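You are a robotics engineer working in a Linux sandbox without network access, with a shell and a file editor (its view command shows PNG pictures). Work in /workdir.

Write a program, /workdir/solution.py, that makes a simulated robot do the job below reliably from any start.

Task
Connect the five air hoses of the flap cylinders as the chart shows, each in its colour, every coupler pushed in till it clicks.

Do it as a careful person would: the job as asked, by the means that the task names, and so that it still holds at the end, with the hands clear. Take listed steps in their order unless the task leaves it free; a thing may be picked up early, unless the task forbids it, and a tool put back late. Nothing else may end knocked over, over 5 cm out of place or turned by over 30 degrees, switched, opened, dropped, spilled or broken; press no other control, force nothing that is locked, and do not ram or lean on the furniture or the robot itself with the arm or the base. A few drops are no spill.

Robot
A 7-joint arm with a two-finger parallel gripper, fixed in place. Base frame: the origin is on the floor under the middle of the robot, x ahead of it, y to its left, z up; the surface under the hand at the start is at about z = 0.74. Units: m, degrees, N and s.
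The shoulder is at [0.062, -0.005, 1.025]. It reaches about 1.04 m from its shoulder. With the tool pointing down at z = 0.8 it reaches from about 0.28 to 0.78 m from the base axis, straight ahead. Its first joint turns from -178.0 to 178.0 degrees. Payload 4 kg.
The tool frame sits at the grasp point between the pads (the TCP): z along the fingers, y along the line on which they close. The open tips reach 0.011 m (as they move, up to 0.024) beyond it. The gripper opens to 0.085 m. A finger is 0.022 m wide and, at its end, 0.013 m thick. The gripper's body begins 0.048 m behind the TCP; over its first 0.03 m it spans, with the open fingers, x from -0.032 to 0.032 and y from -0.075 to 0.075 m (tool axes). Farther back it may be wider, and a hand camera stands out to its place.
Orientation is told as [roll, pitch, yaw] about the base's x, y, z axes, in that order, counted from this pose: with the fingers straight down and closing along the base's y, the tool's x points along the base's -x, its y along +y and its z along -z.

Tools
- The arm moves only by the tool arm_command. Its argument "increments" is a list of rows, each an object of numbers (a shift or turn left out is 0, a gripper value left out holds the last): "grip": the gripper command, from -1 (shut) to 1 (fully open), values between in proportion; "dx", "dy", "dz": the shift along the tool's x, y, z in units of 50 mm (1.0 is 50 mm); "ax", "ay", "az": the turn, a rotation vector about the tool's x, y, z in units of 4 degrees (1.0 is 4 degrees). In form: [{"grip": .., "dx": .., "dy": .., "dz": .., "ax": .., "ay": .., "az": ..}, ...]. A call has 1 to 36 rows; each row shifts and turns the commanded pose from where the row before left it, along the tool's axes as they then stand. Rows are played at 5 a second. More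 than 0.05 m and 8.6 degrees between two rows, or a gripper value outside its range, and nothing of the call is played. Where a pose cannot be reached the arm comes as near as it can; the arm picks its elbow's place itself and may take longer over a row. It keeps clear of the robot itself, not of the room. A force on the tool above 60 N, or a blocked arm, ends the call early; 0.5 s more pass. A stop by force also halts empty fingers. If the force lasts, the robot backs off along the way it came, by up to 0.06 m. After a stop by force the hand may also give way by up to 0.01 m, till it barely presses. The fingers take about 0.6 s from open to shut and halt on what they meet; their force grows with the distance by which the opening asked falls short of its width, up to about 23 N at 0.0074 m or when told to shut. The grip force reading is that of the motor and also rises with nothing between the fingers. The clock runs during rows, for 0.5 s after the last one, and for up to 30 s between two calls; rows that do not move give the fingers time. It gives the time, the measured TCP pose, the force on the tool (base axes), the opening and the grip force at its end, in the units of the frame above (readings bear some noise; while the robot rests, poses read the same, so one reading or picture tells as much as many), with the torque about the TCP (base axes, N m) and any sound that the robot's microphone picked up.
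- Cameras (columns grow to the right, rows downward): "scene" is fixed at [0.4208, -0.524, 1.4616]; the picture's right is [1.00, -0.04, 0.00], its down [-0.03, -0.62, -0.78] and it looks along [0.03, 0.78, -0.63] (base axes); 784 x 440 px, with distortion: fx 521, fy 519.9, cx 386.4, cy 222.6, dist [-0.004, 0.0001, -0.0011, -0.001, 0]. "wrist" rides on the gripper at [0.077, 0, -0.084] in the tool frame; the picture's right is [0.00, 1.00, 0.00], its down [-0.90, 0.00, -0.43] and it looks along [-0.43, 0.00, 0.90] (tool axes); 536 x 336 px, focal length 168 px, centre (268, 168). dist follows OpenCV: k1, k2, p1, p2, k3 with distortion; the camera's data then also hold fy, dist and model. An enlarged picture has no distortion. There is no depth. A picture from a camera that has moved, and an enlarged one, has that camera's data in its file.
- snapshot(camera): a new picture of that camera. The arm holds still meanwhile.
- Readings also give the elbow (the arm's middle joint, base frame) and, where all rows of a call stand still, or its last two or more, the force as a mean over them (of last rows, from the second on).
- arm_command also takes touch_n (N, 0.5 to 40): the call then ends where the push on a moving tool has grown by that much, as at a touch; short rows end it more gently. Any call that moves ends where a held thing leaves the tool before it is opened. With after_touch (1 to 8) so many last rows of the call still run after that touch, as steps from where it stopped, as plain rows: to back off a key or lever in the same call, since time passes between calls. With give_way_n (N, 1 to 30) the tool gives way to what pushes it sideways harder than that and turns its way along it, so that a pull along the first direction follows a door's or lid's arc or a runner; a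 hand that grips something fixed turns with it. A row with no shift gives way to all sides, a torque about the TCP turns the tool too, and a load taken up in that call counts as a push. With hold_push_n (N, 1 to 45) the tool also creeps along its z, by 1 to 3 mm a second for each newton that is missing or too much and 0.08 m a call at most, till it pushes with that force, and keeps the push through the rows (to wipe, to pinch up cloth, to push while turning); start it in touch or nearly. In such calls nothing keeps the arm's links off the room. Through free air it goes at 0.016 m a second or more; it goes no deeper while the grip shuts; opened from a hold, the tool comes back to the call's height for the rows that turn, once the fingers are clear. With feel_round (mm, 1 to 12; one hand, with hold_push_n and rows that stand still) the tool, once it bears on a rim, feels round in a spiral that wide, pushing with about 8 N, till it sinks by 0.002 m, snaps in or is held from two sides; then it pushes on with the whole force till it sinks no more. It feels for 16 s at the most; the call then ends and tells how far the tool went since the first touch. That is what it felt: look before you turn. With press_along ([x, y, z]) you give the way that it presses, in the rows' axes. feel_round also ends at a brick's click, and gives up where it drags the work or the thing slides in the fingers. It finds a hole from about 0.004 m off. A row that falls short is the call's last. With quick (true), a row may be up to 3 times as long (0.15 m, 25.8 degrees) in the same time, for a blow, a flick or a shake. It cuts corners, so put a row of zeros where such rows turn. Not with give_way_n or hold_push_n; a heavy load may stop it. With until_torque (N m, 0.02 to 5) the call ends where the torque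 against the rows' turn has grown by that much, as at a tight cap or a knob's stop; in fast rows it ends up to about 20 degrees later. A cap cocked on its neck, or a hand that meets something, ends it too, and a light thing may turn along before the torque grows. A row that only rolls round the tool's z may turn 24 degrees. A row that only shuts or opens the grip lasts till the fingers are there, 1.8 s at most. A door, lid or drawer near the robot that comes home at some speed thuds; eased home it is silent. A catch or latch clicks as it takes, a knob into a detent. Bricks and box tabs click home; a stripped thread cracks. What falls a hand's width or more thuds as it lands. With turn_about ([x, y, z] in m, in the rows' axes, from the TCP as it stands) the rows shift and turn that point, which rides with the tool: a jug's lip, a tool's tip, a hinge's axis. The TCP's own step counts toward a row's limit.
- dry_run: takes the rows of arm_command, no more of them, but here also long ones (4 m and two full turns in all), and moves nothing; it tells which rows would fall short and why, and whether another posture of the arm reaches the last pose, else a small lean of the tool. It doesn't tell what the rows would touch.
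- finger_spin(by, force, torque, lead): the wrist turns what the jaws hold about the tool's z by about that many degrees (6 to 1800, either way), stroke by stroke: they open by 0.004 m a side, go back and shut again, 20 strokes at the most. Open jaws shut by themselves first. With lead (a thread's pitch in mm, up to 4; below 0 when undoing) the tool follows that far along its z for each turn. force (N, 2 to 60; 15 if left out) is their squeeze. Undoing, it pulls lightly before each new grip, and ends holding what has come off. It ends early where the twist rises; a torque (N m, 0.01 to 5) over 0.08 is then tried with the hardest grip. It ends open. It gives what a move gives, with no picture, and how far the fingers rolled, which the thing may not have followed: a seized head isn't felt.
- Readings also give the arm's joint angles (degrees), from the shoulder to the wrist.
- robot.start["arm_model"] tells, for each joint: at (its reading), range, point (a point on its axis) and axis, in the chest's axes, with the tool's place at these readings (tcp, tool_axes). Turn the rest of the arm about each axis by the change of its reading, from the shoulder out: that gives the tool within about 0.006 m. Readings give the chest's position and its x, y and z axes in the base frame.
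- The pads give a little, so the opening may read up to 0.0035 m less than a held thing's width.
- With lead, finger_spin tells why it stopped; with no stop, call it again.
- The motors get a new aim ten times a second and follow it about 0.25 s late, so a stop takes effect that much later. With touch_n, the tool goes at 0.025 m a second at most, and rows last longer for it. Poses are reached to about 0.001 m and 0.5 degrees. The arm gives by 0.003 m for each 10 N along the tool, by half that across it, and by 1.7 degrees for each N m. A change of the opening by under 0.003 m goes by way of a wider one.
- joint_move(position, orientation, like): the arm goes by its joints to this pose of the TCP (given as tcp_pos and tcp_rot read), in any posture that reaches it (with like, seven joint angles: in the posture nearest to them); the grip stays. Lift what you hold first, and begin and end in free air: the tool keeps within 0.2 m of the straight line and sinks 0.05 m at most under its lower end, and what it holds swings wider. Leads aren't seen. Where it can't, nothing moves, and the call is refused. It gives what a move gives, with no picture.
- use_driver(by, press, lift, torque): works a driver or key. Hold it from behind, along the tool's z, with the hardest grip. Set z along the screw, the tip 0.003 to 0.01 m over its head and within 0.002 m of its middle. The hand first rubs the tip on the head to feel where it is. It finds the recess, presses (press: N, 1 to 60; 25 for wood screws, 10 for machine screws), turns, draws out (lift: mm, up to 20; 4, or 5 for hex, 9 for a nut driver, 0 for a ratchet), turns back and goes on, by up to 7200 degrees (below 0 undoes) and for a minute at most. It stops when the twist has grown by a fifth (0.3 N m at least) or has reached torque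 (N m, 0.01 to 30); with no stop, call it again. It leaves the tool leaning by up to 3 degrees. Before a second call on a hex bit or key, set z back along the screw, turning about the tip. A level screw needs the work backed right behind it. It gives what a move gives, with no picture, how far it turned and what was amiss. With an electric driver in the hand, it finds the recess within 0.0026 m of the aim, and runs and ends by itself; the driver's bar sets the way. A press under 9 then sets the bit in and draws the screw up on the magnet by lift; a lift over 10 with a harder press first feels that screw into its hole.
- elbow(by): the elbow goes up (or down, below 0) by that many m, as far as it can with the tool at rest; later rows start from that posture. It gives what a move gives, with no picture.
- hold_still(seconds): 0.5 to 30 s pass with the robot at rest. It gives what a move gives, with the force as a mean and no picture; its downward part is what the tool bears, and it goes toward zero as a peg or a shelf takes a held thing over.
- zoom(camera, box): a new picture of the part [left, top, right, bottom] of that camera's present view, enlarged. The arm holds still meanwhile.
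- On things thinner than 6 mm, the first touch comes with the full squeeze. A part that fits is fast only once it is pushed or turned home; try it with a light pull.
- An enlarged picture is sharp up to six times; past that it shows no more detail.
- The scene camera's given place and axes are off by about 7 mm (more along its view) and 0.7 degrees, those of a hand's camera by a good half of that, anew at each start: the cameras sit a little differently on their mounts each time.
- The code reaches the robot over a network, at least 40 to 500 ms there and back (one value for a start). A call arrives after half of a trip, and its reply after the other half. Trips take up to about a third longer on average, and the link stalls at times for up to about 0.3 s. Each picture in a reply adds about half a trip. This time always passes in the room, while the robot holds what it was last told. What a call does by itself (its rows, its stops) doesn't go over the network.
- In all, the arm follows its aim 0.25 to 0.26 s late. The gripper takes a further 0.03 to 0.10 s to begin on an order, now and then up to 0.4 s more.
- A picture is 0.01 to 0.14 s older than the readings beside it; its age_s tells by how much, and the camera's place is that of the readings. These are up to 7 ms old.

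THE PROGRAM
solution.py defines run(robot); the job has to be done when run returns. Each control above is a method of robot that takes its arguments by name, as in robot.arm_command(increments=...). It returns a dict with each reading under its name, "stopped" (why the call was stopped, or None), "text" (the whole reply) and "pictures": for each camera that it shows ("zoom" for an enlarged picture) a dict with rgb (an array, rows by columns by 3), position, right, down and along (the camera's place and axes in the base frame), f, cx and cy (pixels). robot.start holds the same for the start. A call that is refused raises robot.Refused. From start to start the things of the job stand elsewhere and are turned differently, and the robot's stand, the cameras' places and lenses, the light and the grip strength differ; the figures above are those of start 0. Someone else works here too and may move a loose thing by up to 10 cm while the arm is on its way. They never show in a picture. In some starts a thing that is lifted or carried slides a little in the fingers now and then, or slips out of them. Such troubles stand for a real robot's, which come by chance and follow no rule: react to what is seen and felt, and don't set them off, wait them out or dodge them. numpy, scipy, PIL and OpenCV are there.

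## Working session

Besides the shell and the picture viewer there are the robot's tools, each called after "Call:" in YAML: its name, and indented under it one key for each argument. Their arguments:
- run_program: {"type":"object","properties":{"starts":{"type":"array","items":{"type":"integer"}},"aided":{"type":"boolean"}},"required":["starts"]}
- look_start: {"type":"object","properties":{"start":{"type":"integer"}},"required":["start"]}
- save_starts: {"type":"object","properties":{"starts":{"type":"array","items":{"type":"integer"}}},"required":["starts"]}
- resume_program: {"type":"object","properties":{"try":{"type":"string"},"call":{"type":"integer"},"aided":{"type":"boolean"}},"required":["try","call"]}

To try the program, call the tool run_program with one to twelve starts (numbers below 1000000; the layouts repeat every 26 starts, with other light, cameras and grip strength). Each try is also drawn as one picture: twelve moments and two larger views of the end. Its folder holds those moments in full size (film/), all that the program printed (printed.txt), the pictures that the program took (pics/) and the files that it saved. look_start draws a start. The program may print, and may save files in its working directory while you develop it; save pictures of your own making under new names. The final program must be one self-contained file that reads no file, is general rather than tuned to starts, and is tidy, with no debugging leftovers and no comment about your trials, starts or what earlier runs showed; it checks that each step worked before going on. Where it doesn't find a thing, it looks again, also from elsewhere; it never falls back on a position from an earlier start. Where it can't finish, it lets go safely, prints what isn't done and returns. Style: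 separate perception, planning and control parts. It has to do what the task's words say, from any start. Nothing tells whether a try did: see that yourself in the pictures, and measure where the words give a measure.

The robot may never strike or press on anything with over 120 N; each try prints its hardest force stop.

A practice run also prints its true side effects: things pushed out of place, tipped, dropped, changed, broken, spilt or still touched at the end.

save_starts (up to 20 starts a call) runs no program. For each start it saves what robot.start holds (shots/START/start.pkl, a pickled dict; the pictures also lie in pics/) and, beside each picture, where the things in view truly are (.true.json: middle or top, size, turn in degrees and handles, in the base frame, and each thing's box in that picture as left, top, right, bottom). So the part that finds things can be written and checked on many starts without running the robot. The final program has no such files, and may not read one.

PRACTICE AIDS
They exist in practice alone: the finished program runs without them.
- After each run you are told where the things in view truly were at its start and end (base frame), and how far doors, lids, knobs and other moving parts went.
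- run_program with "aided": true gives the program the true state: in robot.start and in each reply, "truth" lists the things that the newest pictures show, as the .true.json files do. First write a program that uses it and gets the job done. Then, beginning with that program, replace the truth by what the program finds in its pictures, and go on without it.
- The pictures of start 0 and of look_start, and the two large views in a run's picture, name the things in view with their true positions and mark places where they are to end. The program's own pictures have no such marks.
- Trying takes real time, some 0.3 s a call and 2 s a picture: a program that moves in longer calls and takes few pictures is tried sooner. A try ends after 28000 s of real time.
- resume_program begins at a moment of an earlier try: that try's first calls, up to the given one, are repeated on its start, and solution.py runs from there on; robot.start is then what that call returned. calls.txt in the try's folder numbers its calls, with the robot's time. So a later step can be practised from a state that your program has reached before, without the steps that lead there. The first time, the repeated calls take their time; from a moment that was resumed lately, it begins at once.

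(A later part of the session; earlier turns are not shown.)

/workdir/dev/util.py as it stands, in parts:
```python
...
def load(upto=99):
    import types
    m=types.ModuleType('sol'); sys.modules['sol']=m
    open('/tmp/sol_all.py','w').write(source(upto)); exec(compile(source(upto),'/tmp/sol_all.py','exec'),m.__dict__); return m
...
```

```bash
cd /workdir; grep -v '   \. ' runs/011_start0/log.txt | cut -c1-220 | head -40; grep -n '' runs/011_start0/log.txt | sed -n '30,115p' | cut -c1-230
```

```text
[18 21s] find_rig cpu 8.0 [0.5343, 0.3917, 0.7897] -45.04 mount [0.79, 0.85, -6.25] [0.24, 0.21, -0.31] Tint(white=array([145.5, 150. , 152.5], dtype=float32), plate_hue=0.14742662012577057)
[33 42s] survey cpu 5.9 
      red n=43 ports=[] [-0.099, -0.217, -0.044] ax [0.99, -0.03, -0.12] err_mm [0.1, -0.8, -1.1] tilt 90 mine 83.2 | [-0.477, -0.205, -0.041] ax [-0.98, 0.01, 0.19] err_mm [0.4, -1.6, 1.5] tilt 90 mine 101.0
      blue n=43 ports=[] [-0.06, -0.16, -0.044] ax [0.99, 0.03, -0.11] err_mm [-0.5, -1.0, -0.9] tilt 90 mine 83.9 | [-0.438, -0.166, -0.042] ax [-0.99, -0.02, 0.1] err_mm [0.8, -1.8, 0.7] tilt 90 mine 95.7
      blue n=12 ports=[] [0.018, -0.134, -0.044] ax [-0.94, 0.32, -0.14] err_mm [0.3, -1.7, -0.9] tilt 91 mine 81.8
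      yellow n=43 ports=[] [0.066, -0.074, -0.042] ax [0.99, 0.1, 0.04] err_mm [-0.3, -1.3, 0.7] tilt 90 mine 92.5 | [-0.312, -0.105, -0.041] ax [-1.0, -0.06, -0.06] err_mm [-0.7, -1.6, 1.9] tilt 90 mine 86.4
      yellow n=2 ports=[] [0.089, -0.172, -0.044] ax [-0.98, -0.03, -0.19] err_mm [1.5, -1.6, -1.0] tilt 90 mine 79.1
[34 42s] choose cpu 0.2 91 plans: red->IN from [-0.099, -0.217, -0.044] lean 45.0 op 0.032 tilt 38 heading 50 wind 56->78 cost 1.83 (0.15, 0.44)
[39 58s] sight_coupler cpu 0.2 moved [0.3, 0.2, -0.3] 4.0 deg err_mm [0.4, -0.5, -1.4] tilt 90 mine 87.2
[47 67s] take cpu 0.4 [-0.61, 0.25, 26.25] yaw/pivot [-0.01, 44.92]
[49 69s] see_held cpu 0.1 [-0.84, -0.67, 26.02] yaw/pivot [-0.5, 44.92] err_mm [0.9, 0.1, -1.4] tilt 90 mine 87.2
[51 75s] see_held cpu 0.1 [-1.11, 0.49, 25.77] yaw/pivot [-1.23, 44.9] err_mm [-0.5, 1.7, -0.5] tilt 3 mine 0.9
[58 83s] see_held cpu 0.1 [-1.11, 0.26, 25.76] yaw/pivot [-2.7, 44.86] err_mm [-0.6, 0.8, -0.3] tilt 4 mine 1.6
[65 91s] see_held cpu 0.1 [-1.1, 0.37, 25.77] yaw/pivot [-2.12, 44.88] err_mm [-0.9, 1.0, -0.1] tilt 4 mine 0.7
[73 102s] see_held cpu 0.1 [-0.99, 0.22, 25.88] yaw/pivot [-2.68, 44.86] err_mm [-0.7, 1.3, -0.2] tilt 2 mine 0.7
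[80 110s] see_held cpu 0.1 [-0.97, 0.49, 25.9] yaw/pivot [-1.6, 44.9] err_mm [-0.3, 1.5, 0.4] tilt 3 mine 1.3
[86 120s] enter cpu 0.7 depth 0.0059
[90 128s] push_home cpu 0.0 False
[106 152s] survey cpu 5.5 
      red n=43 ports=[] [-0.099, -0.219, -0.044] ax [1.0, -0.03, -0.06] err_mm [-0.1, -1.1, -0.8] tilt 90 mine 86.3 | [-0.477, -0.234, -0.041] ax [-0.99, -0.02, 0.17] err_mm [1.0, -1.2, 2.1] tilt 90 mine 99.7
      blue n=43 ports=[] [-0.059, -0.16, -0.044] ax [1.0, 0.02, -0.09] err_mm [0.1, -0.6, -1.2] tilt 90 mine 84.6 | [-0.438, -0.166, -0.043] ax [-1.0, -0.01, 0.08] err_mm [-0.1, -0.7, -0.4] tilt 90 mine 94.7
      blue n=12 ports=[] [0.018, -0.134, -0.044] ax [-0.94, 0.32, -0.12] err_mm [0.3, -1.5, -1.2] tilt 91 mine 82.9
      yellow n=43 ports=[] [0.066, -0.074, -0.042] ax [0.99, 0.1, 0.05] err_mm [-0.2, -1.2, 0.7] tilt 90 mine 92.9 | [-0.313, -0.105, -0.042] ax [-1.0, -0.03, 0.04] err_mm [-0.8, -0.8, 1.0] tilt 90 mine 92.0
      yellow n=2 ports=[] [0.088, -0.172, -0.043] ax [-0.99, -0.01, -0.17] err_mm [1.3, -1.2, -0.6] tilt 90 mine 80.2
[107 152s] choose cpu 0.2 155 plans: red->IN from [-0.099, -0.219, -0.044] lean 45.0 op 0.032 tilt 41 heading 50 wind 55->78 cost 1.90 (0.19, 0.44)
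[112 166s] sight_coupler cpu 0.2 moved [0.3, 0.3, -0.6] 1.1 deg err_mm [0.2, -0.8, -1.4] tilt 90 mine 87.3
[119 175s] take cpu 0.3 [-0.93, 0.42, 26.06] yaw/pivot [-0.04, 45.2]
[121 177s] see_held cpu 0.1 [-1.02, -0.79, 25.96] yaw/pivot [2.33, 45.17] err_mm [0.6, 0.4, -1.3] tilt 90 mine 87.3
[123 182s] see_held cpu 0.1 [-1.21, 0.35, 25.8] yaw/pivot [0.29, 45.19] err_mm [-0.9, 1.6, -0.4] tilt 4 mine 2.0
[130 191s] see_held cpu 0.1 [-1.26, 0.46, 25.75] yaw/pivot [-2.04, 45.15] err_mm [-0.3, 1.4, -0.0] tilt 3 mine 2.7
[137 199s] see_held cpu 0.1 [-1.24, 0.5, 25.77] yaw/pivot [-1.69, 45.16] err_mm [-0.4, 1.3, -0.2] tilt 3 mine 0.1
[145 210s] see_held cpu 0.1 [-1.1, 0.21, 25.91] yaw/pivot [-2.83, 45.12] err_mm [0.1, 0.8, -0.3] tilt 2 mine 1.2
[149 215s] see_held cpu 0.1 [-1.07, 0.41, 25.94] yaw/pivot [-2.26, 45.15] err_mm [-1.2, 1.3, 0.3] tilt 3 mine 0.6
[155 225s] enter cpu 0.6 depth 0.0041
[159 234s] push_home cpu 0.0 False
[175 258s] survey cpu 6.7 
      red n=43 ports=[] [-0.099, -0.224, -0.044] ax [0.97, -0.06, -0.22] err_mm [-0.2, -1.2, -1.3] tilt 87 mine 77.3 | [-0.476, -0.229, -0.038] ax [-0.96, 0.02, 0.29] err_mm [1.7, -1.7, 4.7] tilt 90 mine 106.8
      blue n=43 ports=[] [-0.059, -0.16, -0.044] ax [0.99, 0.03, -0.14] err_mm [-0.1, -0.7, -1.5] tilt 90 mine 81.8 | [-0.438, -0.167, -0.043] ax [-1.0, -0.04, 0.05] err_mm [-0.3, -1.2, -0.4] tilt 90 mine 93.0
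      blue n=12 ports=[] [0.018, -0.134, -0.044] ax [-0.93, 0.32, -0.15] err_mm [0.2, -2.1, -1.2] tilt 91 mine 81.1
      yellow n=43 ports=[] [0.066, -0.074, -0.042] ax [0.99, 0.11, 0.02] err_mm [-0.3, -1.4, 0.4] tilt 90 mine 91.2 | [-0.312, -0.105, -0.041] ax [-0.99, -0.09, -0.1] err_mm [-0.9, -1.7, 1.4] tilt 90 mine 84.3
30:[29 39s]    . arm_command 2 {} [0.1863, 0.3584, 1.135] [0.0, 0.0, -151.0] F [1.5, 0.1, 0.0] op 0.0854 j [70.0, 9.0, -0.0, 80.0, 0.0, 91.0, -42.0] 
31:[30 40s]    . joint_move 0  [0.1854, 0.3586, 1.1246] [0.0, -0.0, -151.0] F [0.4, -0.5, -0.7] op 0.0854 j [70.0, 9.0, -0.0, 82.0, 0.0, 89.0, -42.0] 
32:[31 40s]    . dry_run
33:[32 42s]    . arm_command 9 {} [0.2213, 0.2679, 1.1025] [-39.0, 24.0, -179.0] F [0.1, 0.1, 0.1] op 0.0854 j [64.0, -30.0, 8.0, 132.0, -4.0, 34.0, -44.0] 
34:[33 42s]    . zoom
35:[33 42s] survey cpu 5.9 
36:      red n=43 ports=[] [-0.099, -0.217, -0.044] ax [0.99, -0.03, -0.12] err_mm [0.1, -0.8, -1.1] tilt 90 mine 83.2 | [-0.477, -0.205, -0.041] ax [-0.98, 0.01, 0.19] err_mm [0.4, -1.6, 1.5] tilt 90 mine 101.0
37:      blue n=43 ports=[] [-0.06, -0.16, -0.044] ax [0.99, 0.03, -0.11] err_mm [-0.5, -1.0, -0.9] tilt 90 mine 83.9 | [-0.438, -0.166, -0.042] ax [-0.99, -0.02, 0.1] err_mm [0.8, -1.8, 0.7] tilt 90 mine 95.7
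38:      blue n=12 ports=[] [0.018, -0.134, -0.044] ax [-0.94, 0.32, -0.14] err_mm [0.3, -1.7, -0.9] tilt 91 mine 81.8
39:      yellow n=43 ports=[] [0.066, -0.074, -0.042] ax [0.99, 0.1, 0.04] err_mm [-0.3, -1.3, 0.7] tilt 90 mine 92.5 | [-0.312, -0.105, -0.041] ax [-1.0, -0.06, -0.06] err_mm [-0.7, -1.6, 1.9] tilt 90 mine 86.4
40:      yellow n=2 ports=[] [0.089, -0.172, -0.044] ax [-0.98, -0.03, -0.19] err_mm [1.5, -1.6, -1.0] tilt 90 mine 79.1
41:[34 42s]    . dry_run
42:[34 42s] choose cpu 0.2 91 plans: red->IN from [-0.099, -0.217, -0.044] lean 45.0 op 0.032 tilt 38 heading 50 wind 56->78 cost 1.83 (0.15, 0.44)
43:[35 52s]    . arm_command 1 {} [0.2213, 0.2681, 1.1024] [-38.0, 24.0, -178.0] F [-1.0, -0.1, 0.5] op 0.0322 j [64.0, -30.0, 8.0, 132.0, -4.0, 34.0, -44.0] 
44:[36 56s]    . arm_command 12 {} [0.2433, 0.2797, 0.8542] [-0.0, 38.0, 133.0] F [0.0, -0.5, -0.8] op 0.0322 j [66.0, 40.0, -24.0, 110.0, 43.0, 72.0, -164.0] 
45:[37 56s]    . zoom
46:[38 58s]    . arm_command 6 {} [0.2965, 0.3232, 0.807] [0.0, 38.0, 133.0] F [0.7, -0.5, 0.3] op 0.0322 j [64.0, 49.0, -21.0, 100.0, 48.0, 70.0, -160.0] 
47:[39 58s]    . zoom
48:[39 58s] sight_coupler cpu 0.2 moved [0.3, 0.2, -0.3] 4.0 deg err_mm [0.4, -0.5, -1.4] tilt 90 mine 87.2
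49:[40 60s]    . arm_command 4 {} [0.2977, 0.3222, 0.7833] [0.0, 42.0, 134.0] F [1.4, -1.1, 0.5] op 0.0322 j [67.0, 54.0, -18.0, 99.0, 50.0, 72.0, -163.0] 
50:[41 60s]    . arm_command 2 {} [0.2968, 0.3233, 0.7829] [-0.0, 42.0, 134.0] F [0.1, 1.2, -0.4] op 0.0322 j [67.0, 54.0, -18.0, 99.0, 50.0, 71.0, -163.0] 
51:[42 62s]    . arm_command 2 {} [0.2981, 0.3233, 0.7825] [-0.0, 42.0, 134.0] F [0.4, 1.1, 0.6] op 0.0322 j [67.0, 54.0, -18.0, 99.0, 50.0, 71.0, -163.0] 
52:[43 62s]    . arm_command 2 {} [0.298, 0.3233, 0.7839] [-0.0, 42.0, 134.0] F [0.1, -0.3, -0.3] op 0.0322 j [67.0, 53.0, -18.0, 99.0, 50.0, 71.0, -163.0] 
53:[44 64s]    . arm_command 2 {} [0.2968, 0.3233, 0.7835] [0.0, 42.0, 134.0] F [-0.4, -0.1, 0.0] op 0.0322 j [67.0, 54.0, -18.0, 98.0, 49.0, 72.0, -163.0] 
54:[45 65s]    . arm_command 6 {'touch_n': 4.0} [0.2996, 0.3208, 0.7647] [0.0, 42.0, 134.0] F [1.1, -0.6, 0.5] op 0.0322 j [68.0, 56.0, -17.0, 99.0, 50.0, 70.0, -164.0] 
55:[46 66s]    . arm_command 2 {} [0.2996, 0.3211, 0.7656] [-0.0, 42.0, 133.0] F [-0.3, 0.6, -0.3] op 0.0322 j [67.0, 55.0, -17.0, 99.0, 50.0, 69.0, -164.0] 
56:[47 67s]    . arm_command 1 {} [0.2997, 0.321, 0.7655] [-0.0, 42.0, 133.0] F [0.2, -0.3, 0.4] op 0.0139 j [67.0, 55.0, -17.0, 99.0, 50.0, 69.0, -164.0] 
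57:[47 67s] take cpu 0.4 [-0.61, 0.25, 26.25] yaw/pivot [-0.01, 44.92]
58:[48 69s]    . arm_command 8 {} [0.2988, 0.3218, 0.8745] [-0.0, 42.0, 133.0] F [0.2, 0.3, -0.3] op 0.0139 j [65.0, 43.0, -21.0, 98.0, 46.0, 80.0, -156.0] 
59:[49 69s]    . zoom
60:[49 69s] see_held cpu 0.1 [-0.84, -0.67, 26.02] yaw/pivot [-0.5, 44.92] err_mm [0.9, 0.1, -1.4] tilt 90 mine 87.2
61:[50 75s]    . arm_command 23 {} [0.5337, 0.3718, 0.8429] [0.0, -45.0, 95.0] F [1.0, 0.1, -0.2] op 0.0139 j [-14.0, 66.0, -59.0, 90.0, 14.0, 31.0, -113.0] 
62:[51 75s]    . zoom
63:[51 75s] see_held cpu 0.1 [-1.11, 0.49, 25.77] yaw/pivot [-1.23, 44.9] err_mm [-0.5, 1.7, -0.5] tilt 3 mine 0.9
64:[52 76s]    . arm_command 4 {} [0.537, 0.3735, 0.8326] [2.0, -45.0, 94.0] F [0.0, 0.2, -0.2] op 0.0139 j [-13.0, 67.0, -58.0, 89.0, 14.0, 31.0, -112.0] 
65:[53 77s]    . arm_command 2 {} [0.5372, 0.3732, 0.8346] [2.0, -45.0, 93.0] F [0.9, -0.3, 0.0] op 0.0139 j [-13.0, 67.0, -59.0, 88.0, 14.0, 32.0, -112.0] 
66:[54 78s]    . arm_command 2 {} [0.5369, 0.3733, 0.8332] [2.0, -45.0, 94.0] F [0.9, -0.7, -0.5] op 0.0139 j [-13.0, 67.0, -58.0, 89.0, 14.0, 32.0, -112.0] 
67:[55 79s]    . arm_command 2 {} [0.5371, 0.372, 0.8334] [2.0, -45.0, 94.0] F [-0.3, 0.7, -0.3] op 0.0139 j [-13.0, 67.0, -58.0, 89.0, 14.0, 32.0, -112.0] 
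68:[56 82s]    . arm_command 13 {'touch_n': 3.0} [0.5376, 0.3721, 0.8307] [2.0, -45.0, 94.0] F [0.1, 0.7, 0.5] op 0.0139 j [-13.0, 67.0, -58.0, 89.0, 14.0, 31.0, -112.0] stopped in row 9: the force on the tool changed by as much a
69:[57 83s]    . arm_command 4 {'touch_n': 15.0} [0.5376, 0.3729, 0.8421] [2.0, -45.0, 94.0] F [-0.4, -0.6, -1.2] op 0.0139 j [-13.0, 66.0, -59.0, 89.0, 13.0, 32.0, -112.0] 
70:[58 83s]    . zoom
71:[58 83s] see_held cpu 0.1 [-1.11, 0.26, 25.76] yaw/pivot [-2.7, 44.86] err_mm [-0.6, 0.8, -0.3] tilt 4 mine 1.6
72:[59 84s]    . arm_command 2 {} [0.5357, 0.3724, 0.8331] [4.0, -45.0, 92.0] F [-0.5, -0.3, 0.0] op 0.0139 j [-12.0, 67.0, -58.0, 87.0, 13.0, 34.0, -112.0] 
73:[60 85s]    . arm_command 2 {} [0.5381, 0.3733, 0.834] [4.0, -45.0, 92.0] F [0.8, -0.1, -0.6] op 0.0139 j [-13.0, 67.0, -58.0, 87.0, 12.0, 34.0, -112.0] 
74:[61 86s]    . arm_command 2 {} [0.537, 0.3724, 0.8334] [3.0, -45.0, 93.0] F [0.0, -0.8, -0.5] op 0.0139 j [-13.0, 67.0, -58.0, 88.0, 13.0, 33.0, -112.0] 
75:[62 87s]    . arm_command 2 {} [0.5373, 0.3737, 0.8333] [4.0, -45.0, 92.0] F [0.6, -0.3, -0.1] op 0.0139 j [-12.0, 67.0, -58.0, 87.0, 12.0, 34.0, -112.0] 
76:[63 90s]    . arm_command 13 {'touch_n': 3.0} [0.5373, 0.3723, 0.8307] [4.0, -45.0, 92.0] F [-0.7, -0.1, 1.5] op 0.0139 j [-13.0, 68.0, -58.0, 87.0, 12.0, 33.0, -111.0] stopped in row 8: the force on the tool changed by as much
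77:[64 91s]    . arm_command 4 {'touch_n': 15.0} [0.537, 0.3721, 0.8422] [4.0, -45.0, 92.0] F [-0.7, 0.2, -0.4] op 0.0139 j [-13.0, 66.0, -58.0, 87.0, 12.0, 34.0, -112.0] 
78:[65 91s]    . zoom
79:[65 91s] see_held cpu 0.1 [-1.1, 0.37, 25.77] yaw/pivot [-2.12, 44.88] err_mm [-0.9, 1.0, -0.1] tilt 4 mine 0.7
80:[66 92s]    . arm_command 2 {} [0.5364, 0.3739, 0.8333] [3.0, -45.0, 93.0] F [-0.7, -0.7, 0.3] op 0.0139 j [-12.0, 67.0, -58.0, 88.0, 12.0, 33.0, -111.0] 
81:[67 93s]    . arm_command 2 {} [0.5365, 0.375, 0.8335] [3.0, -45.0, 93.0] F [-0.1, -0.3, -0.5] op 0.0139 j [-12.0, 67.0, -58.0, 88.0, 12.0, 33.0, -111.0] 
82:[68 94s]    . arm_command 2 {} [0.5376, 0.3739, 0.8334] [2.0, -45.0, 93.0] F [-0.3, -0.7, -0.2] op 0.0139 j [-12.0, 66.0, -58.0, 88.0, 12.0, 32.0, -111.0] 
83:[69 95s]    . arm_command 2 {} [0.5366, 0.3741, 0.8334] [3.0, -45.0, 93.0] F [0.1, -0.9, -1.3] op 0.0139 j [-12.0, 67.0, -58.0, 88.0, 12.0, 33.0, -111.0] 
84:[70 98s]    . arm_command 13 {'touch_n': 3.0} [0.5368, 0.375, 0.8281] [3.0, -45.0, 93.0] F [0.2, -0.1, 0.5] op 0.0139 j [-12.0, 67.0, -58.0, 88.0, 12.0, 32.0, -111.0] stopped in row 12: the force on the tool changed by as much 
85:[71 100s]    . arm_command 8 {'touch_n': 7.0} [0.5366, 0.3748, 0.8265] [3.0, -45.0, 93.0] F [0.5, -0.3, 4.8] op 0.0139 j [-12.0, 68.0, -58.0, 88.0, 12.0, 31.0, -110.0] 
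86:[72 102s]    . arm_command 5 {'touch_n': 15.0} [0.5368, 0.3734, 0.8403] [3.0, -45.0, 93.0] F [-0.5, -0.7, -0.7] op 0.0139 j [-13.0, 66.0, -58.0, 88.0, 11.0, 33.0, -111.0] 
87:[73 102s]    . zoom
88:[73 102s] see_held cpu 0.1 [-0.99, 0.22, 25.88] yaw/pivot [-2.68, 44.86] err_mm [-0.7, 1.3, -0.2] tilt 2 mine 0.7
89:[74 103s]    . arm_command 2 {} [0.5362, 0.3725, 0.8332] [4.0, -45.0, 92.0] F [-0.4, 0.4, -0.9] op 0.0139 j [-12.0, 66.0, -57.0, 88.0, 11.0, 33.0, -111.0] 
90:[75 104s]    . arm_command 2 {} [0.5367, 0.3708, 0.8338] [4.0, -45.0, 92.0] F [-0.2, 1.0, -0.5] op 0.0139 j [-13.0, 67.0, -58.0, 88.0, 11.0, 33.0, -110.0] 
91:[76 105s]    . arm_command 2 {} [0.5377, 0.3719, 0.8336] [4.0, -45.0, 92.0] F [0.2, 0.5, 0.0] op 0.0139 j [-12.0, 67.0, -58.0, 87.0, 11.0, 34.0, -110.0] 
92:[77 106s]    . arm_command 2 {} [0.5378, 0.372, 0.8337] [4.0, -45.0, 92.0] F [0.3, 0.3, -0.4] op 0.0139 j [-12.0, 66.0, -57.0, 87.0, 11.0, 34.0, -111.0] 
93:[78 108s]    . arm_command 13 {'touch_n': 3.0} [0.5378, 0.3725, 0.8302] [4.0, -45.0, 92.0] F [0.4, 1.1, 0.0] op 0.0139 j [-12.0, 67.0, -57.0, 87.0, 11.0, 33.0, -110.0] stopped in row 10: the force on the tool changed by as much
94:[79 110s]    . arm_command 5 {'touch_n': 15.0} [0.5367, 0.3718, 0.8431] [4.0, -45.0, 92.0] F [-0.8, -0.3, 0.4] op 0.0139 j [-12.0, 65.0, -57.0, 87.0, 10.0, 34.0, -111.0] 
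95:[80 110s]    . zoom
96:[80 110s] see_held cpu 0.1 [-0.97, 0.49, 25.9] yaw/pivot [-1.6, 44.9] err_mm [-0.3, 1.5, 0.4] tilt 3 mine 1.3
97:[81 111s]    . arm_command 2 {} [0.5362, 0.373, 0.8331] [2.0, -45.0, 93.0] F [0.8, 0.2, 0.1] op 0.0139 j [-12.0, 66.0, -57.0, 89.0, 11.0, 32.0, -110.0] 
98:[82 112s]    . arm_command 2 {} [0.536, 0.3732, 0.833] [2.0, -45.0, 93.0] F [0.3, 1.0, -0.1] op 0.0139 j [-12.0, 66.0, -57.0, 89.0, 11.0, 32.0, -110.0] 
99:[83 113s]    . arm_command 2 {} [0.5361, 0.3724, 0.8341] [2.0, -45.0, 93.0] F [0.7, -0.9, -0.7] op 0.0139 j [-12.0, 66.0, -57.0, 89.0, 11.0, 32.0, -110.0] 
100:[84 114s]    . arm_command 2 {} [0.536, 0.3723, 0.8338] [2.0, -46.0, 93.0] F [0.0, -0.4, -0.7] op 0.0139 j [-13.0, 66.0, -57.0, 89.0, 11.0, 32.0, -109.0] 
101:[85 117s]    . arm_command 13 {'touch_n': 3.0} [0.5364, 0.3731, 0.8282] [2.0, -46.0, 93.0] F [0.7, 0.0, 2.0] op 0.0139 j [-13.0, 67.0, -57.0, 89.0, 11.0, 31.0, -109.0] 
102:[86 120s]    . arm_command 8 {'touch_n': 7.0} [0.5359, 0.3734, 0.8245] [2.0, -46.0, 94.0] F [0.0, -0.9, 4.8] op 0.0139 j [-12.0, 67.0, -57.0, 89.0, 11.0, 30.0, -109.0] 
103:[86 120s] enter cpu 0.7 depth 0.0059
104:[87 122s]    . arm_command 9 {'touch_n': 17.0} [0.5361, 0.3732, 0.822] [2.0, -46.0, 94.0] F [-1.2, 0.2, 12.6] op 0.0139 j [-13.0, 68.0, -57.0, 89.0, 11.0, 30.0, -108.0] 
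105:[88 124s]    . arm_command 9 {'touch_n': 17.0} [0.5359, 0.3737, 0.8172] [1.0, -46.0, 94.0] F [-1.5, 1.0, 16.4] op 0.0139 j [-13.0, 68.0, -57.0, 89.0, 11.0, 29.0, -108.0]  heard: snap
106:[89 125s]    . arm_command 2 {'touch_n': 15.0} [0.5359, 0.3738, 0.8171] [1.0, -46.0, 94.0] F [-0.5, 0.8, 16.8] op 0.0139 j [-13.0, 68.0, -57.0, 89.0, 11.0, 29.0, -108.0] 
107:[90 128s]    . arm_command 8 {'touch_n': 24.8} [0.5359, 0.374, 0.8172] [2.0, -46.0, 94.0] F [1.2, 4.4, 5.5] op 0.0139 j [-12.0, 68.0, -56.0, 89.0, 10.0, 29.0, -108.0] 
108:[90 128s] push_home cpu 0.0 False
109:[91 134s]    . arm_command 27 {} [0.2988, 0.3217, 0.8744] [0.0, 42.0, 134.0] F [-0.2, -0.5, -1.4] op 0.0139 j [67.0, 43.0, -18.0, 98.0, 44.0, 79.0, -154.0]  heard: pop
110:[92 138s]    . arm_command 19 {'touch_n': 3.0} [0.2981, 0.3216, 0.7843] [0.0, 42.0, 134.0] F [0.4, 1.3, 0.0] op 0.0139 j [68.0, 53.0, -16.0, 99.0, 48.0, 70.0, -161.0] 
111:[93 139s]    . arm_command 1 {} [0.2982, 0.3216, 0.7843] [0.0, 42.0, 134.0] F [0.0, -0.1, 0.1] op 0.0321 j [68.0, 53.0, -16.0, 99.0, 48.0, 70.0, -161.0] 
112:[94 141s]    . arm_command 6 {} [0.2786, 0.3415, 0.8526] [0.0, 42.0, 134.0] F [0.0, 0.0, 0.1] op 0.0321 j [70.0, 46.0, -18.0, 95.0, 43.0, 79.0, -156.0] 
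113:[95 141s]    . dry_run
114:[96 144s]    . arm_command 11 {} [0.2525, 0.4393, 1.0969] [0.0, 8.0, -165.0] F [0.5, -0.7, -0.4] op 0.0321 j [42.0, 26.0, -48.0, 73.0, 26.0, 87.0, -72.0] 
115:[97 144s]    . zoom
```

View /workdir/runs/011_start0/film.png

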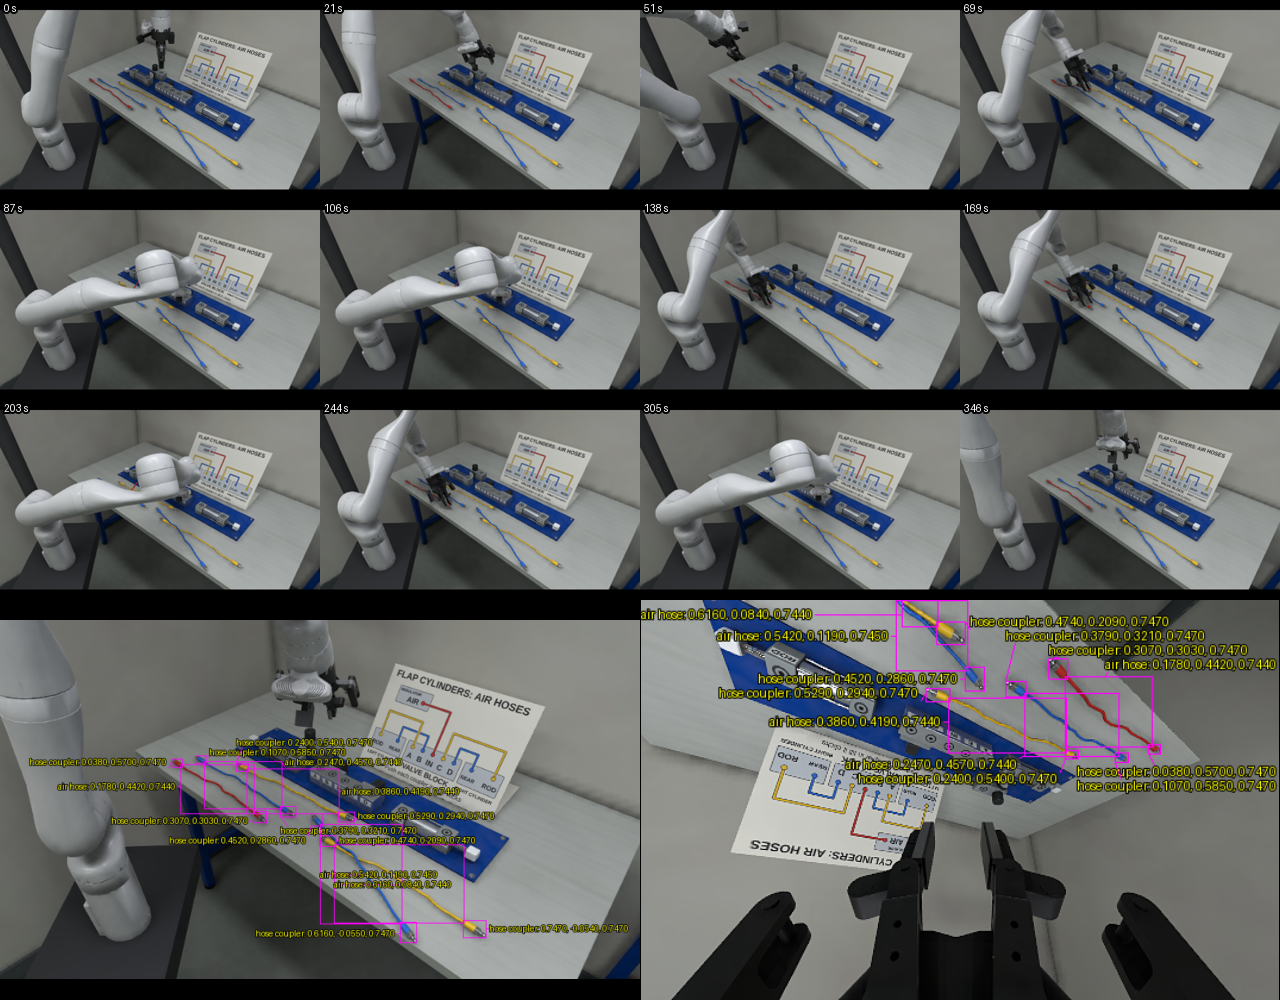

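```bash
cd /workdir; ls -l --time-style=full-iso runs/011_start0 | cut -c30-; ls -l --time-style=full-iso runs/011_start0/pics/*.png | awk '{print $7,$9}' | cut -c1-8,19- | tr '\n' ' ' | sed 's#runs/011_start0/pics/##g'; nproc; ps aux --sort=-%cpu | head -5 | cut -c1-200; python3 -c "
import pickle;print(pickle.load(open('/workdir/dev/cal0.pkl','rb'))[0][:10])"; cat runs/007_start0/printed.txt | cut -c1-200 | sed -n '1,60p'
```

```text
025 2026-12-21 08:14:09.512022560 +0000 cal.pkl
973 1970-01-01 00:00:00.000000000 +0000 calls.txt
096 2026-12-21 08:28:21.957984726 +0000 film
734 1970-01-01 00:00:00.000000000 +0000 film.png
359 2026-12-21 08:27:56.689983855 +0000 log.txt
096 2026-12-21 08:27:49.542946052 +0000 pics
304 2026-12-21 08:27:25.865982792 +0000 printed.txt
181 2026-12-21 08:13:25.389953826 +0000 solution.py
00:00:00 000_scene.png 00:00:00 000_wrist.png 00:00:00 003_zoom.png 00:00:00 007_zoom.png 00:00:00 010_zoom.png 00:00:00 014_zoom.png 00:00:00 017_zoom.png 00:00:00 021_zoom.png 00:00:00 025_zoom.png 00:00:00 029_zoom.png 00:00:00 039_zoom.png 00:00:00 044_zoom.png 00:00:00 047_zoom.png 00:00:00 059_zoom.png 00:00:00 062_zoom.png 00:00:00 070_zoom.png 00:00:00 078_zoom.png 00:00:00 088_zoom.png 00:00:00 096_zoom.png 00:00:00 117_zoom.png 00:00:00 127_zoom.png 00:00:00 132_zoom.png 00:00:00 134_zoom.png 00:00:00 144_zoom.png 00:00:00 147_zoom.png 00:00:00 154_zoom.png 00:00:00 162_zoom.png 00:00:00 171_zoom.png 00:00:00 176_zoom.png 00:00:00 195_zoom.png 00:00:00 205_zoom.png 00:00:00 210_zoom.png 00:00:00 212_zoom.png 00:00:00 219_zoom.png 00:00:00 222_zoom.png 00:00:00 229_zoom.png 00:00:00 237_zoom.png 00:00:00 244_zoom.png 00:00:00 252_zoom.png 00:00:00 259_zoom.png 00:00:00 263_zoom.png 00:00:00 266_zoom.png 2
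USER       PID %CPU %MEM    VSZ   RSS TTY      STAT START   TIME COMMAND
root         1  0.3  0.3  67248 12880 ?        S<Ll 06:59   0:18 /process_api --firecracker-init --addr 0.0.0.0:2024 --max-ws-buffer-size 32768 --block-local-connections --log-vsock-port 5002 --contro
root      2513  0.1  0.0      0     0 ?        I    08:27   0:00 [kdamond.0]
root      2090  0.0  0.0      0     0 ?        I    07:57   0:00 [kworker/0:0-events]
[ 2.48709322e-03  1.22665885e-03 -5.32856140e-03 -1.01197964e-03
  1.05119437e-03 -7.44308883e-03  3.77700858e-07]
jmove [  80.52122596   33.6323912     9.18673872   97.42577312   25.94492357
   70.67433419 -134.40195759]
clock: 14.6 | tcp_pos: [0.3015, 0.32, 0.916] | tcp_rot: [-0.1, 35.2, 130.9] | force: [0.2, 0.5, -0.1] | ft_torque: [-0.02, 0.0, 0.01] | opening: 0.0854 | grasp_force: 0.0 | joint angles: [81.5, 33.8, 
grip -0.2 clock: 15.7 | tcp_pos: [0.3015, 0.32, 0.916] | tcp_rot: [-0.1, 35.1, 130.9] | force: [0.9, -0.2, 0.4] | mean force: [-0.13, 0.15, 0.07] | ft_torque: [-0.02, -0.01, 0.01] | opening: 0.0341 | 
move [0.3015 0.3199 0.7961] [  0.  35. 131.] -> clock: 16.9 | tcp_pos: [0.3014, 0.3197, 0.7947] | tcp_rot: [0.3, 34.9, 130.9] | force: [0.5, -0.7, -0.2] | ft_torque: [0.0, -0.03, -0.01] | opening: 0.0
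move [0.3015 0.3199 0.7661] [  0.  35. 131.] -> clock: 18.9 | tcp_pos: [0.3007, 0.3201, 0.7687] | tcp_rot: [-0.2, 35.1, 131.1] | force: [0.3, -0.2, -0.5] | ft_torque: [-0.01, 0.03, -0.01] | opening: 0
grip -1 clock: 19.8 | tcp_pos: [0.3006, 0.3201, 0.7685] | tcp_rot: [-0.2, 35.1, 131.1] | force: [-0.3, -0.3, 0.1] | mean force: [-0.27, -0.26, -0.31] | ft_torque: [0.0, -0.01, 0.03] | opening: 0.0139 
in hand [-9.44936331e-05 -3.72483234e-04  2.64583130e-02] [0.81814847 0.00375246 0.57499478]
s1 []
move [0.3007 0.3201 0.9187] [ -0.2  35.1 131.1] -> clock: 22.1 | tcp_pos: [0.3013, 0.3195, 0.9177] | tcp_rot: [-0.3, 34.9, 131.2] | force: [0.3, 0.2, 0.2] | ft_torque: [-0.03, -0.02, 0.02] | opening: 
s2 [([0.078, 0.56, 0.749], -48.0, 73), ([0.312, 0.308, 0.896], -156.0, 90)]
move [0.5186 0.3767 0.9279] [  0. -55.  45.] -> clock: 27.1 | tcp_pos: [0.519, 0.3771, 0.9276] | tcp_rot: [0.2, -54.9, 44.6] | force: [0.1, 0.5, 0.1] | ft_torque: [-0.02, -0.02, -0.02] | opening: 0.01
s3 [([0.357, 0.457, 0.762], 76.0, 23), ([0.534, 0.392, 0.912], -135.0, 2)]
move [0.5186 0.3767 0.8339] [  0. -55.  45.] -> clock: 29.2 | tcp_pos: [0.519, 0.3779, 0.833] | tcp_rot: [0.2, -54.9, 44.8] | force: [0.2, -0.4, 0.3] | ft_torque: [-0.04, -0.03, -0.02] | opening: 0.01
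move [0.5186 0.3767 0.8319] [  0. -55.  45.] -> clock: 30.0 | tcp_pos: [0.5192, 0.3767, 0.8321] | tcp_rot: [-0.5, -55.2, 45.8] | force: [0.1, -0.5, -1.0] | ft_torque: [0.03, 0.0, -0.01] | opening: 0.0
s4 [([0.357, 0.457, 0.762], 77.0, 23), ([0.534, 0.392, 0.816], -134.0, 2)]
move [0.5186 0.3767 0.8279] [  0. -55.  45.] -> clock: 31.2 | tcp_pos: [0.5178, 0.3759, 0.8282] | tcp_rot: [0.1, -54.9, 44.8] | force: [1.1, 0.7, 1.0] | ft_torque: [0.02, -0.05, 0.03] | opening: 0.013
move [0.5186 0.3767 0.8259] [  0. -55.  45.] -> clock: 32.0 | tcp_pos: [0.5189, 0.3769, 0.8268] | tcp_rot: [0.1, -54.9, 44.8] | force: [0.0, 0.7, 1.7] | ft_torque: [0.03, -0.01, 0.0] | opening: 0.0139
move [0.5186 0.3767 0.8239] [  0. -55.  45.] -> clock: 32.8 | tcp_pos: [0.5186, 0.377, 0.8252] | tcp_rot: [0.0, -55.1, 44.9] | force: [0.2, -1.0, 3.1] | ft_torque: [-0.01, -0.02, -0.01] | opening: 0.0
move [0.5186 0.3767 0.8219] [  0. -55.  45.] -> clock: 33.6 | tcp_pos: [0.5186, 0.3769, 0.8224] | tcp_rot: [0.0, -55.2, 44.9] | force: [-0.1, -0.3, 4.8] | ft_torque: [0.06, -0.06, -0.02] | opening: 0.
move [0.5186 0.3767 0.8199] [  0. -55.  45.] -> clock: 34.5 | tcp_pos: [0.5185, 0.3769, 0.8214] | tcp_rot: [0.0, -55.5, 45.0] | force: [-1.9, 0.2, 5.9] | ft_torque: [0.1, -0.05, 0.02] | opening: 0.013
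move [0.5186 0.3767 0.8179] [  0. -55.  45.] -> clock: 35.3 | tcp_pos: [0.5187, 0.3766, 0.8209] | tcp_rot: [0.0, -55.6, 45.5] | force: [0.0, 0.8, 10.0] | ft_torque: [0.17, -0.11, 0.03] | opening: 0.01
move [0.5186 0.3767 0.8159] [  0. -55.  45.] -> clock: 36.0 | tcp_pos: [0.5188, 0.3774, 0.816] | tcp_rot: [-0.1, -55.0, 44.8] | force: [0.0, 1.3, 10.3] | ft_torque: [0.17, -0.15, 0.0] | opening: 0.013
move [0.5186 0.3767 0.8139] [  0. -55.  45.] -> clock: 36.8 | tcp_pos: [0.5187, 0.3773, 0.8159] | tcp_rot: [-0.2, -55.0, 45.1] | force: [-0.8, 1.6, 13.3] | ft_torque: [0.25, -0.18, 0.03] | opening: 0.
move [0.5186 0.3767 0.8119] [  0. -55.  45.] -> clock: 37.6 | tcp_pos: [0.5187, 0.377, 0.8156] | tcp_rot: [0.2, -55.6, 45.0] | force: [-3.4, -0.6, 19.2] | ft_torque: [0.24, -0.24, 0.02] | opening: 0.0
move [0.5186 0.3767 0.8099] [  0. -55.  45.] -> clock: 38.4 | tcp_pos: [0.5183, 0.3768, 0.8129] | tcp_rot: [-0.1, -55.0, 45.1] | force: [-3.4, -1.6, 21.6] | ft_torque: [0.26, -0.17, 0.04] | opening: 0
s5 [([0.534, 0.393, 0.801], -135.0, 1)]
grip -0.3 clock: 40.2 | tcp_pos: [0.5182, 0.3767, 0.8128] | tcp_rot: [0.0, -55.0, 45.0] | force: [-0.1, 0.5, 0.3] | mean force: [-0.02, 0.17, 0.54] | ft_torque: [-0.04, 0.0, 0.01] | opening: 0.0296 | 
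move [0.4604 0.3189 0.8703] [ -0.1 -55.   45.1] -> clock: 41.8 | tcp_pos: [0.4616, 0.3174, 0.8573] | tcp_rot: [0.1, -53.3, 44.9] | force: [-0.1, -0.2, 0.5] | ft_torque: [0.04, 0.03, 0.02] | opening: 0
s6 [([0.534, 0.393, 0.801], -135.0, 1)]
s7 [([0.534, 0.393, 0.801], -135.0, 1)]
```

```bash
cd /workdir; grep '   \. ' runs/011_start0/log.txt | sed -n '108,160p' | cut -c1-200 | sed 's/arm_command//; s/stopped in row.*/STOP/'
```

```text
[108 161s]    .  1 {} [0.2218, 0.2682, 1.1028] [-38.0, 24.0, -178.0] F [-0.1, -0.5, 0.1] op 0.0321 j [64.0, -30.0, 8.0, 132.0, -5.0, 35.0, -42.0] 
[109 164s]    .  13 {} [0.2395, 0.2791, 0.8521] [-0.0, 41.0, 133.0] F [-0.8, 0.1, -0.5] op 0.0321 j [66.0, 43.0, -28.0, 109.0, 45.0, 76.0, -169.0] 
[110 164s]    . zoom
[111 166s]    .  6 {} [0.2935, 0.3231, 0.8057] [0.0, 41.0, 133.0] F [0.0, -0.7, 0.1] op 0.0321 j [64.0, 51.0, -23.0, 99.0, 50.0, 75.0, -163.0] 
[112 166s]    . zoom
[113 168s]    .  4 {} [0.2946, 0.323, 0.783] [-0.0, 43.0, 134.0] F [0.7, 0.5, -1.0] op 0.0321 j [65.0, 54.0, -22.0, 99.0, 52.0, 74.0, -165.0] 
[114 169s]    .  2 {} [0.295, 0.3223, 0.7841] [-0.0, 42.0, 133.0] F [-0.1, 1.7, 0.6] op 0.0321 j [65.0, 54.0, -22.0, 99.0, 51.0, 73.0, -165.0] 
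[115 170s]    .  2 {} [0.295, 0.3212, 0.7833] [-0.0, 42.0, 133.0] F [-0.2, 0.6, -0.6] op 0.0321 j [65.0, 54.0, -22.0, 99.0, 51.0, 73.0, -165.0] 
[116 171s]    .  2 {} [0.2957, 0.3227, 0.7835] [0.0, 42.0, 134.0] F [0.1, 0.2, 0.6] op 0.0321 j [65.0, 54.0, -22.0, 98.0, 51.0, 74.0, -164.0] 
[117 172s]    .  2 {} [0.2944, 0.3217, 0.7833] [-0.0, 42.0, 133.0] F [-0.8, 0.7, 0.4] op 0.0321 j [66.0, 54.0, -22.0, 99.0, 52.0, 73.0, -166.0] 
[118 174s]    .  6 {'touch_n': 4.0} [0.2978, 0.3197, 0.7654] [-0.0, 42.0, 133.0] F [0.1, -0.3, -0.1] op 0.0321 j [66.0, 56.0, -20.0, 99.0, 53.0, 72.0, -167.0] 
[119 175s]    .  1 {} [0.2978, 0.3197, 0.7654] [-0.0, 42.0, 133.0] F [0.0, 0.6, 0.1] op 0.0141 j [66.0, 56.0, -21.0, 99.0, 53.0, 72.0, -167.0] 
[120 177s]    .  8 {} [0.2964, 0.321, 0.8745] [-1.0, 42.0, 133.0] F [0.0, 0.3, -0.8] op 0.0141 j [64.0, 44.0, -24.0, 98.0, 47.0, 81.0, -158.0] 
[121 177s]    . zoom
[122 182s]    .  23 {} [0.5345, 0.3737, 0.8411] [-3.0, -45.0, 98.0] F [0.2, 0.8, -0.7] op 0.0141 j [-14.0, 66.0, -61.0, 92.0, 21.0, 29.0, -117.0] 
[123 182s]    . zoom
[124 184s]    .  2 {} [0.5364, 0.3719, 0.8342] [-0.0, -45.0, 95.0] F [0.0, -0.3, -1.0] op 0.0141 j [-14.0, 68.0, -61.0, 90.0, 20.0, 30.0, -117.0] 
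[125 185s]    .  2 {} [0.5365, 0.3731, 0.833] [-0.0, -45.0, 95.0] F [-0.1, 0.4, 0.4] op 0.0141 j [-14.0, 68.0, -61.0, 90.0, 20.0, 31.0, -117.0] 
[126 186s]    .  2 {} [0.5366, 0.3729, 0.834] [-0.0, -45.0, 95.0] F [-0.6, -0.8, 0.1] op 0.0141 j [-14.0, 68.0, -61.0, 90.0, 20.0, 31.0, -117.0] 
[127 187s]    .  2 {} [0.5367, 0.373, 0.833] [-1.0, -45.0, 96.0] F [0.7, 0.0, -0.5] op 0.0141 j [-14.0, 68.0, -61.0, 90.0, 20.0, 30.0, -116.0] 
[128 189s]    .  13 {'touch_n': 3.0} [0.5355, 0.373, 0.8301] [-1.0, -45.0, 96.0] F [0.2, 0.9, 1.5] op 0.0141 j [-14.0, 68.0, -61.0, 91.0, 20.0, 30.0, -116.0] STOP
[129 191s]    .  5 {'touch_n': 15.0} [0.5356, 0.3725, 0.8424] [-1.0, -45.0, 96.0] F [-0.6, -0.8, 0.0] op 0.0141 j [-14.0, 67.0, -61.0, 90.0, 20.0, 31.0, -116.0] 
[130 191s]    . zoom
[131 192s]    .  2 {} [0.5359, 0.3739, 0.8334] [3.0, -45.0, 93.0] F [0.7, -0.5, -1.4] op 0.0141 j [-14.0, 68.0, -61.0, 88.0, 19.0, 33.0, -116.0] 
[132 193s]    .  2 {} [0.5382, 0.3726, 0.8338] [3.0, -44.0, 93.0] F [0.1, -0.1, -0.8] op 0.0141 j [-13.0, 68.0, -61.0, 87.0, 18.0, 34.0, -116.0] 
[133 194s]    .  2 {} [0.5371, 0.3724, 0.8331] [3.0, -45.0, 93.0] F [0.5, 0.1, -0.1] op 0.0141 j [-14.0, 69.0, -61.0, 88.0, 18.0, 34.0, -116.0] 
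[134 195s]    .  2 {} [0.537, 0.3724, 0.8329] [2.0, -45.0, 93.0] F [0.1, 0.4, -0.1] op 0.0141 j [-14.0, 68.0, -61.0, 88.0, 19.0, 33.0, -116.0] 
[135 198s]    .  13 {'touch_n': 3.0} [0.5374, 0.3731, 0.8302] [2.0, -45.0, 93.0] F [1.3, 0.4, 0.6] op 0.0141 j [-14.0, 69.0, -61.0, 88.0, 18.0, 33.0, -116.0] STOP
[136 199s]    .  5 {'touch_n': 15.0} [0.5373, 0.3724, 0.8412] [2.0, -45.0, 93.0] F [0.2, -0.3, 0.4] op 0.0141 j [-14.0, 67.0, -61.0, 88.0, 18.0, 34.0, -116.0] 
[137 199s]    . zoom
[138 200s]    .  2 {} [0.5365, 0.3746, 0.8339] [2.0, -45.0, 93.0] F [-0.2, 0.8, -0.8] op 0.0141 j [-13.0, 68.0, -60.0, 88.0, 18.0, 33.0, -116.0] 
[139 201s]    .  2 {} [0.5374, 0.3747, 0.8338] [2.0, -45.0, 93.0] F [1.2, 0.0, -0.1] op 0.0141 j [-13.0, 68.0, -60.0, 88.0, 18.0, 33.0, -116.0] 
[140 202s]    .  2 {} [0.5364, 0.3739, 0.8338] [2.0, -44.0, 93.0] F [-0.2, -0.5, -0.7] op 0.0141 j [-13.0, 67.0, -60.0, 89.0, 18.0, 32.0, -116.0] 
[141 203s]    .  2 {} [0.5367, 0.373, 0.8326] [2.0, -45.0, 93.0] F [0.5, -0.2, -0.7] op 0.0141 j [-13.0, 68.0, -60.0, 88.0, 18.0, 33.0, -116.0] 
[142 206s]    .  13 {'touch_n': 3.0} [0.5371, 0.3748, 0.8285] [2.0, -45.0, 93.0] F [0.4, 1.1, -0.5] op 0.0141 j [-13.0, 68.0, -60.0, 88.0, 18.0, 32.0, -115.0] STOP
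[143 208s]    .  9 {'touch_n': 7.0} [0.5369, 0.3745, 0.8266] [2.0, -45.0, 93.0] F [-0.3, 1.3, 4.2] op 0.0141 j [-13.0, 69.0, -60.0, 88.0, 18.0, 32.0, -115.0] 
[144 210s]    .  5 {'touch_n': 15.0} [0.5365, 0.3739, 0.8393] [2.0, -45.0, 93.0] F [0.0, 0.3, -0.3] op 0.0141 j [-13.0, 67.0, -60.0, 88.0, 17.0, 33.0, -115.0] 
[145 210s]    . zoom
[146 211s]    .  2 {} [0.5373, 0.3715, 0.8336] [4.0, -45.0, 92.0] F [0.1, -1.1, 0.2] op 0.0141 j [-13.0, 68.0, -60.0, 87.0, 17.0, 34.0, -115.0] 
[147 214s]    .  13 {'touch_n': 3.0} [0.5373, 0.3718, 0.8301] [4.0, -45.0, 92.0] F [0.2, 0.7, 0.0] op 0.0141 j [-13.0, 69.0, -60.0, 87.0, 17.0, 34.0, -115.0] STOP
[148 215s]    .  5 {'touch_n': 15.0} [0.5368, 0.3714, 0.8429] [4.0, -45.0, 92.0] F [-1.2, 0.7, 0.3] op 0.0141 j [-13.0, 67.0, -60.0, 87.0, 16.0, 35.0, -115.0] 
[149 215s]    . zoom
[150 216s]    .  2 {} [0.5361, 0.3723, 0.8328] [3.0, -45.0, 93.0] F [0.3, 0.2, -0.1] op 0.0141 j [-13.0, 68.0, -60.0, 88.0, 16.0, 33.0, -114.0] 
[151 218s]    .  2 {} [0.536, 0.3723, 0.8338] [3.0, -45.0, 93.0] F [0.3, 0.4, -0.1] op 0.0141 j [-13.0, 68.0, -60.0, 88.0, 16.0, 33.0, -115.0] 
[152 219s]    .  2 {} [0.5359, 0.3734, 0.8338] [3.0, -45.0, 93.0] F [-0.6, 0.4, -0.1] op 0.0141 j [-13.0, 68.0, -60.0, 88.0, 16.0, 33.0, -115.0] 
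[153 220s]    .  2 {} [0.5361, 0.3722, 0.8335] [3.0, -45.0, 93.0] F [-0.3, -0.5, -0.6] op 0.0141 j [-13.0, 68.0, -60.0, 88.0, 16.0, 33.0, -114.0] 
[154 223s]    .  13 {'touch_n': 3.0} [0.5362, 0.3731, 0.829] [3.0, -45.0, 93.0] F [1.5, 1.4, 0.8] op 0.0141 j [-13.0, 68.0, -60.0, 88.0, 16.0, 32.0, -114.0] STOP
[155 225s]    .  9 {'touch_n': 7.0} [0.5365, 0.3732, 0.8263] [3.0, -45.0, 93.0] F [1.1, 1.7, 4.2] op 0.0141 j [-13.0, 68.0, -60.0, 89.0, 16.0, 32.0, -114.0] 
[156 228s]    .  11 {'touch_n': 17.0} [0.5364, 0.3732, 0.8222] [2.0, -46.0, 93.0] F [0.7, 0.3, 12.0] op 0.0141 j [-13.0, 69.0, -59.0, 89.0, 16.0, 31.0, -113.0] 
[157 230s]    .  9 {'touch_n': 17.0} [0.5364, 0.3739, 0.8175] [2.0, -46.0, 93.0] F [-1.0, -1.1, 18.9] op 0.0141 j [-13.0, 70.0, -59.0, 89.0, 16.0, 31.0, -112.0]  heard: snap
[158 231s]    .  2 {'touch_n': 15.0} [0.5364, 0.3739, 0.8175] [2.0, -46.0, 93.0] F [-1.4, 0.7, 17.9] op 0.0141 j [-13.0, 70.0, -59.0, 89.0, 16.0, 31.0, -112.0] 
[159 234s]    .  8 {'touch_n': 25.9} [0.5363, 0.3741, 0.8176] [2.0, -46.0, 93.0] F [2.4, 3.2, 5.0] op 0.0141 j [-13.0, 69.0, -59.0, 89.0, 16.0, 30.0, -113.0] 
[160 240s]    .  27 {} [0.2968, 0.3199, 0.8726] [0.0, 42.0, 134.0] F [-0.6, -0.6, 0.2] op 0.0141 j [66.0, 44.0, -21.0, 98.0, 45.0, 80.0, -155.0]  heard: pop
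```

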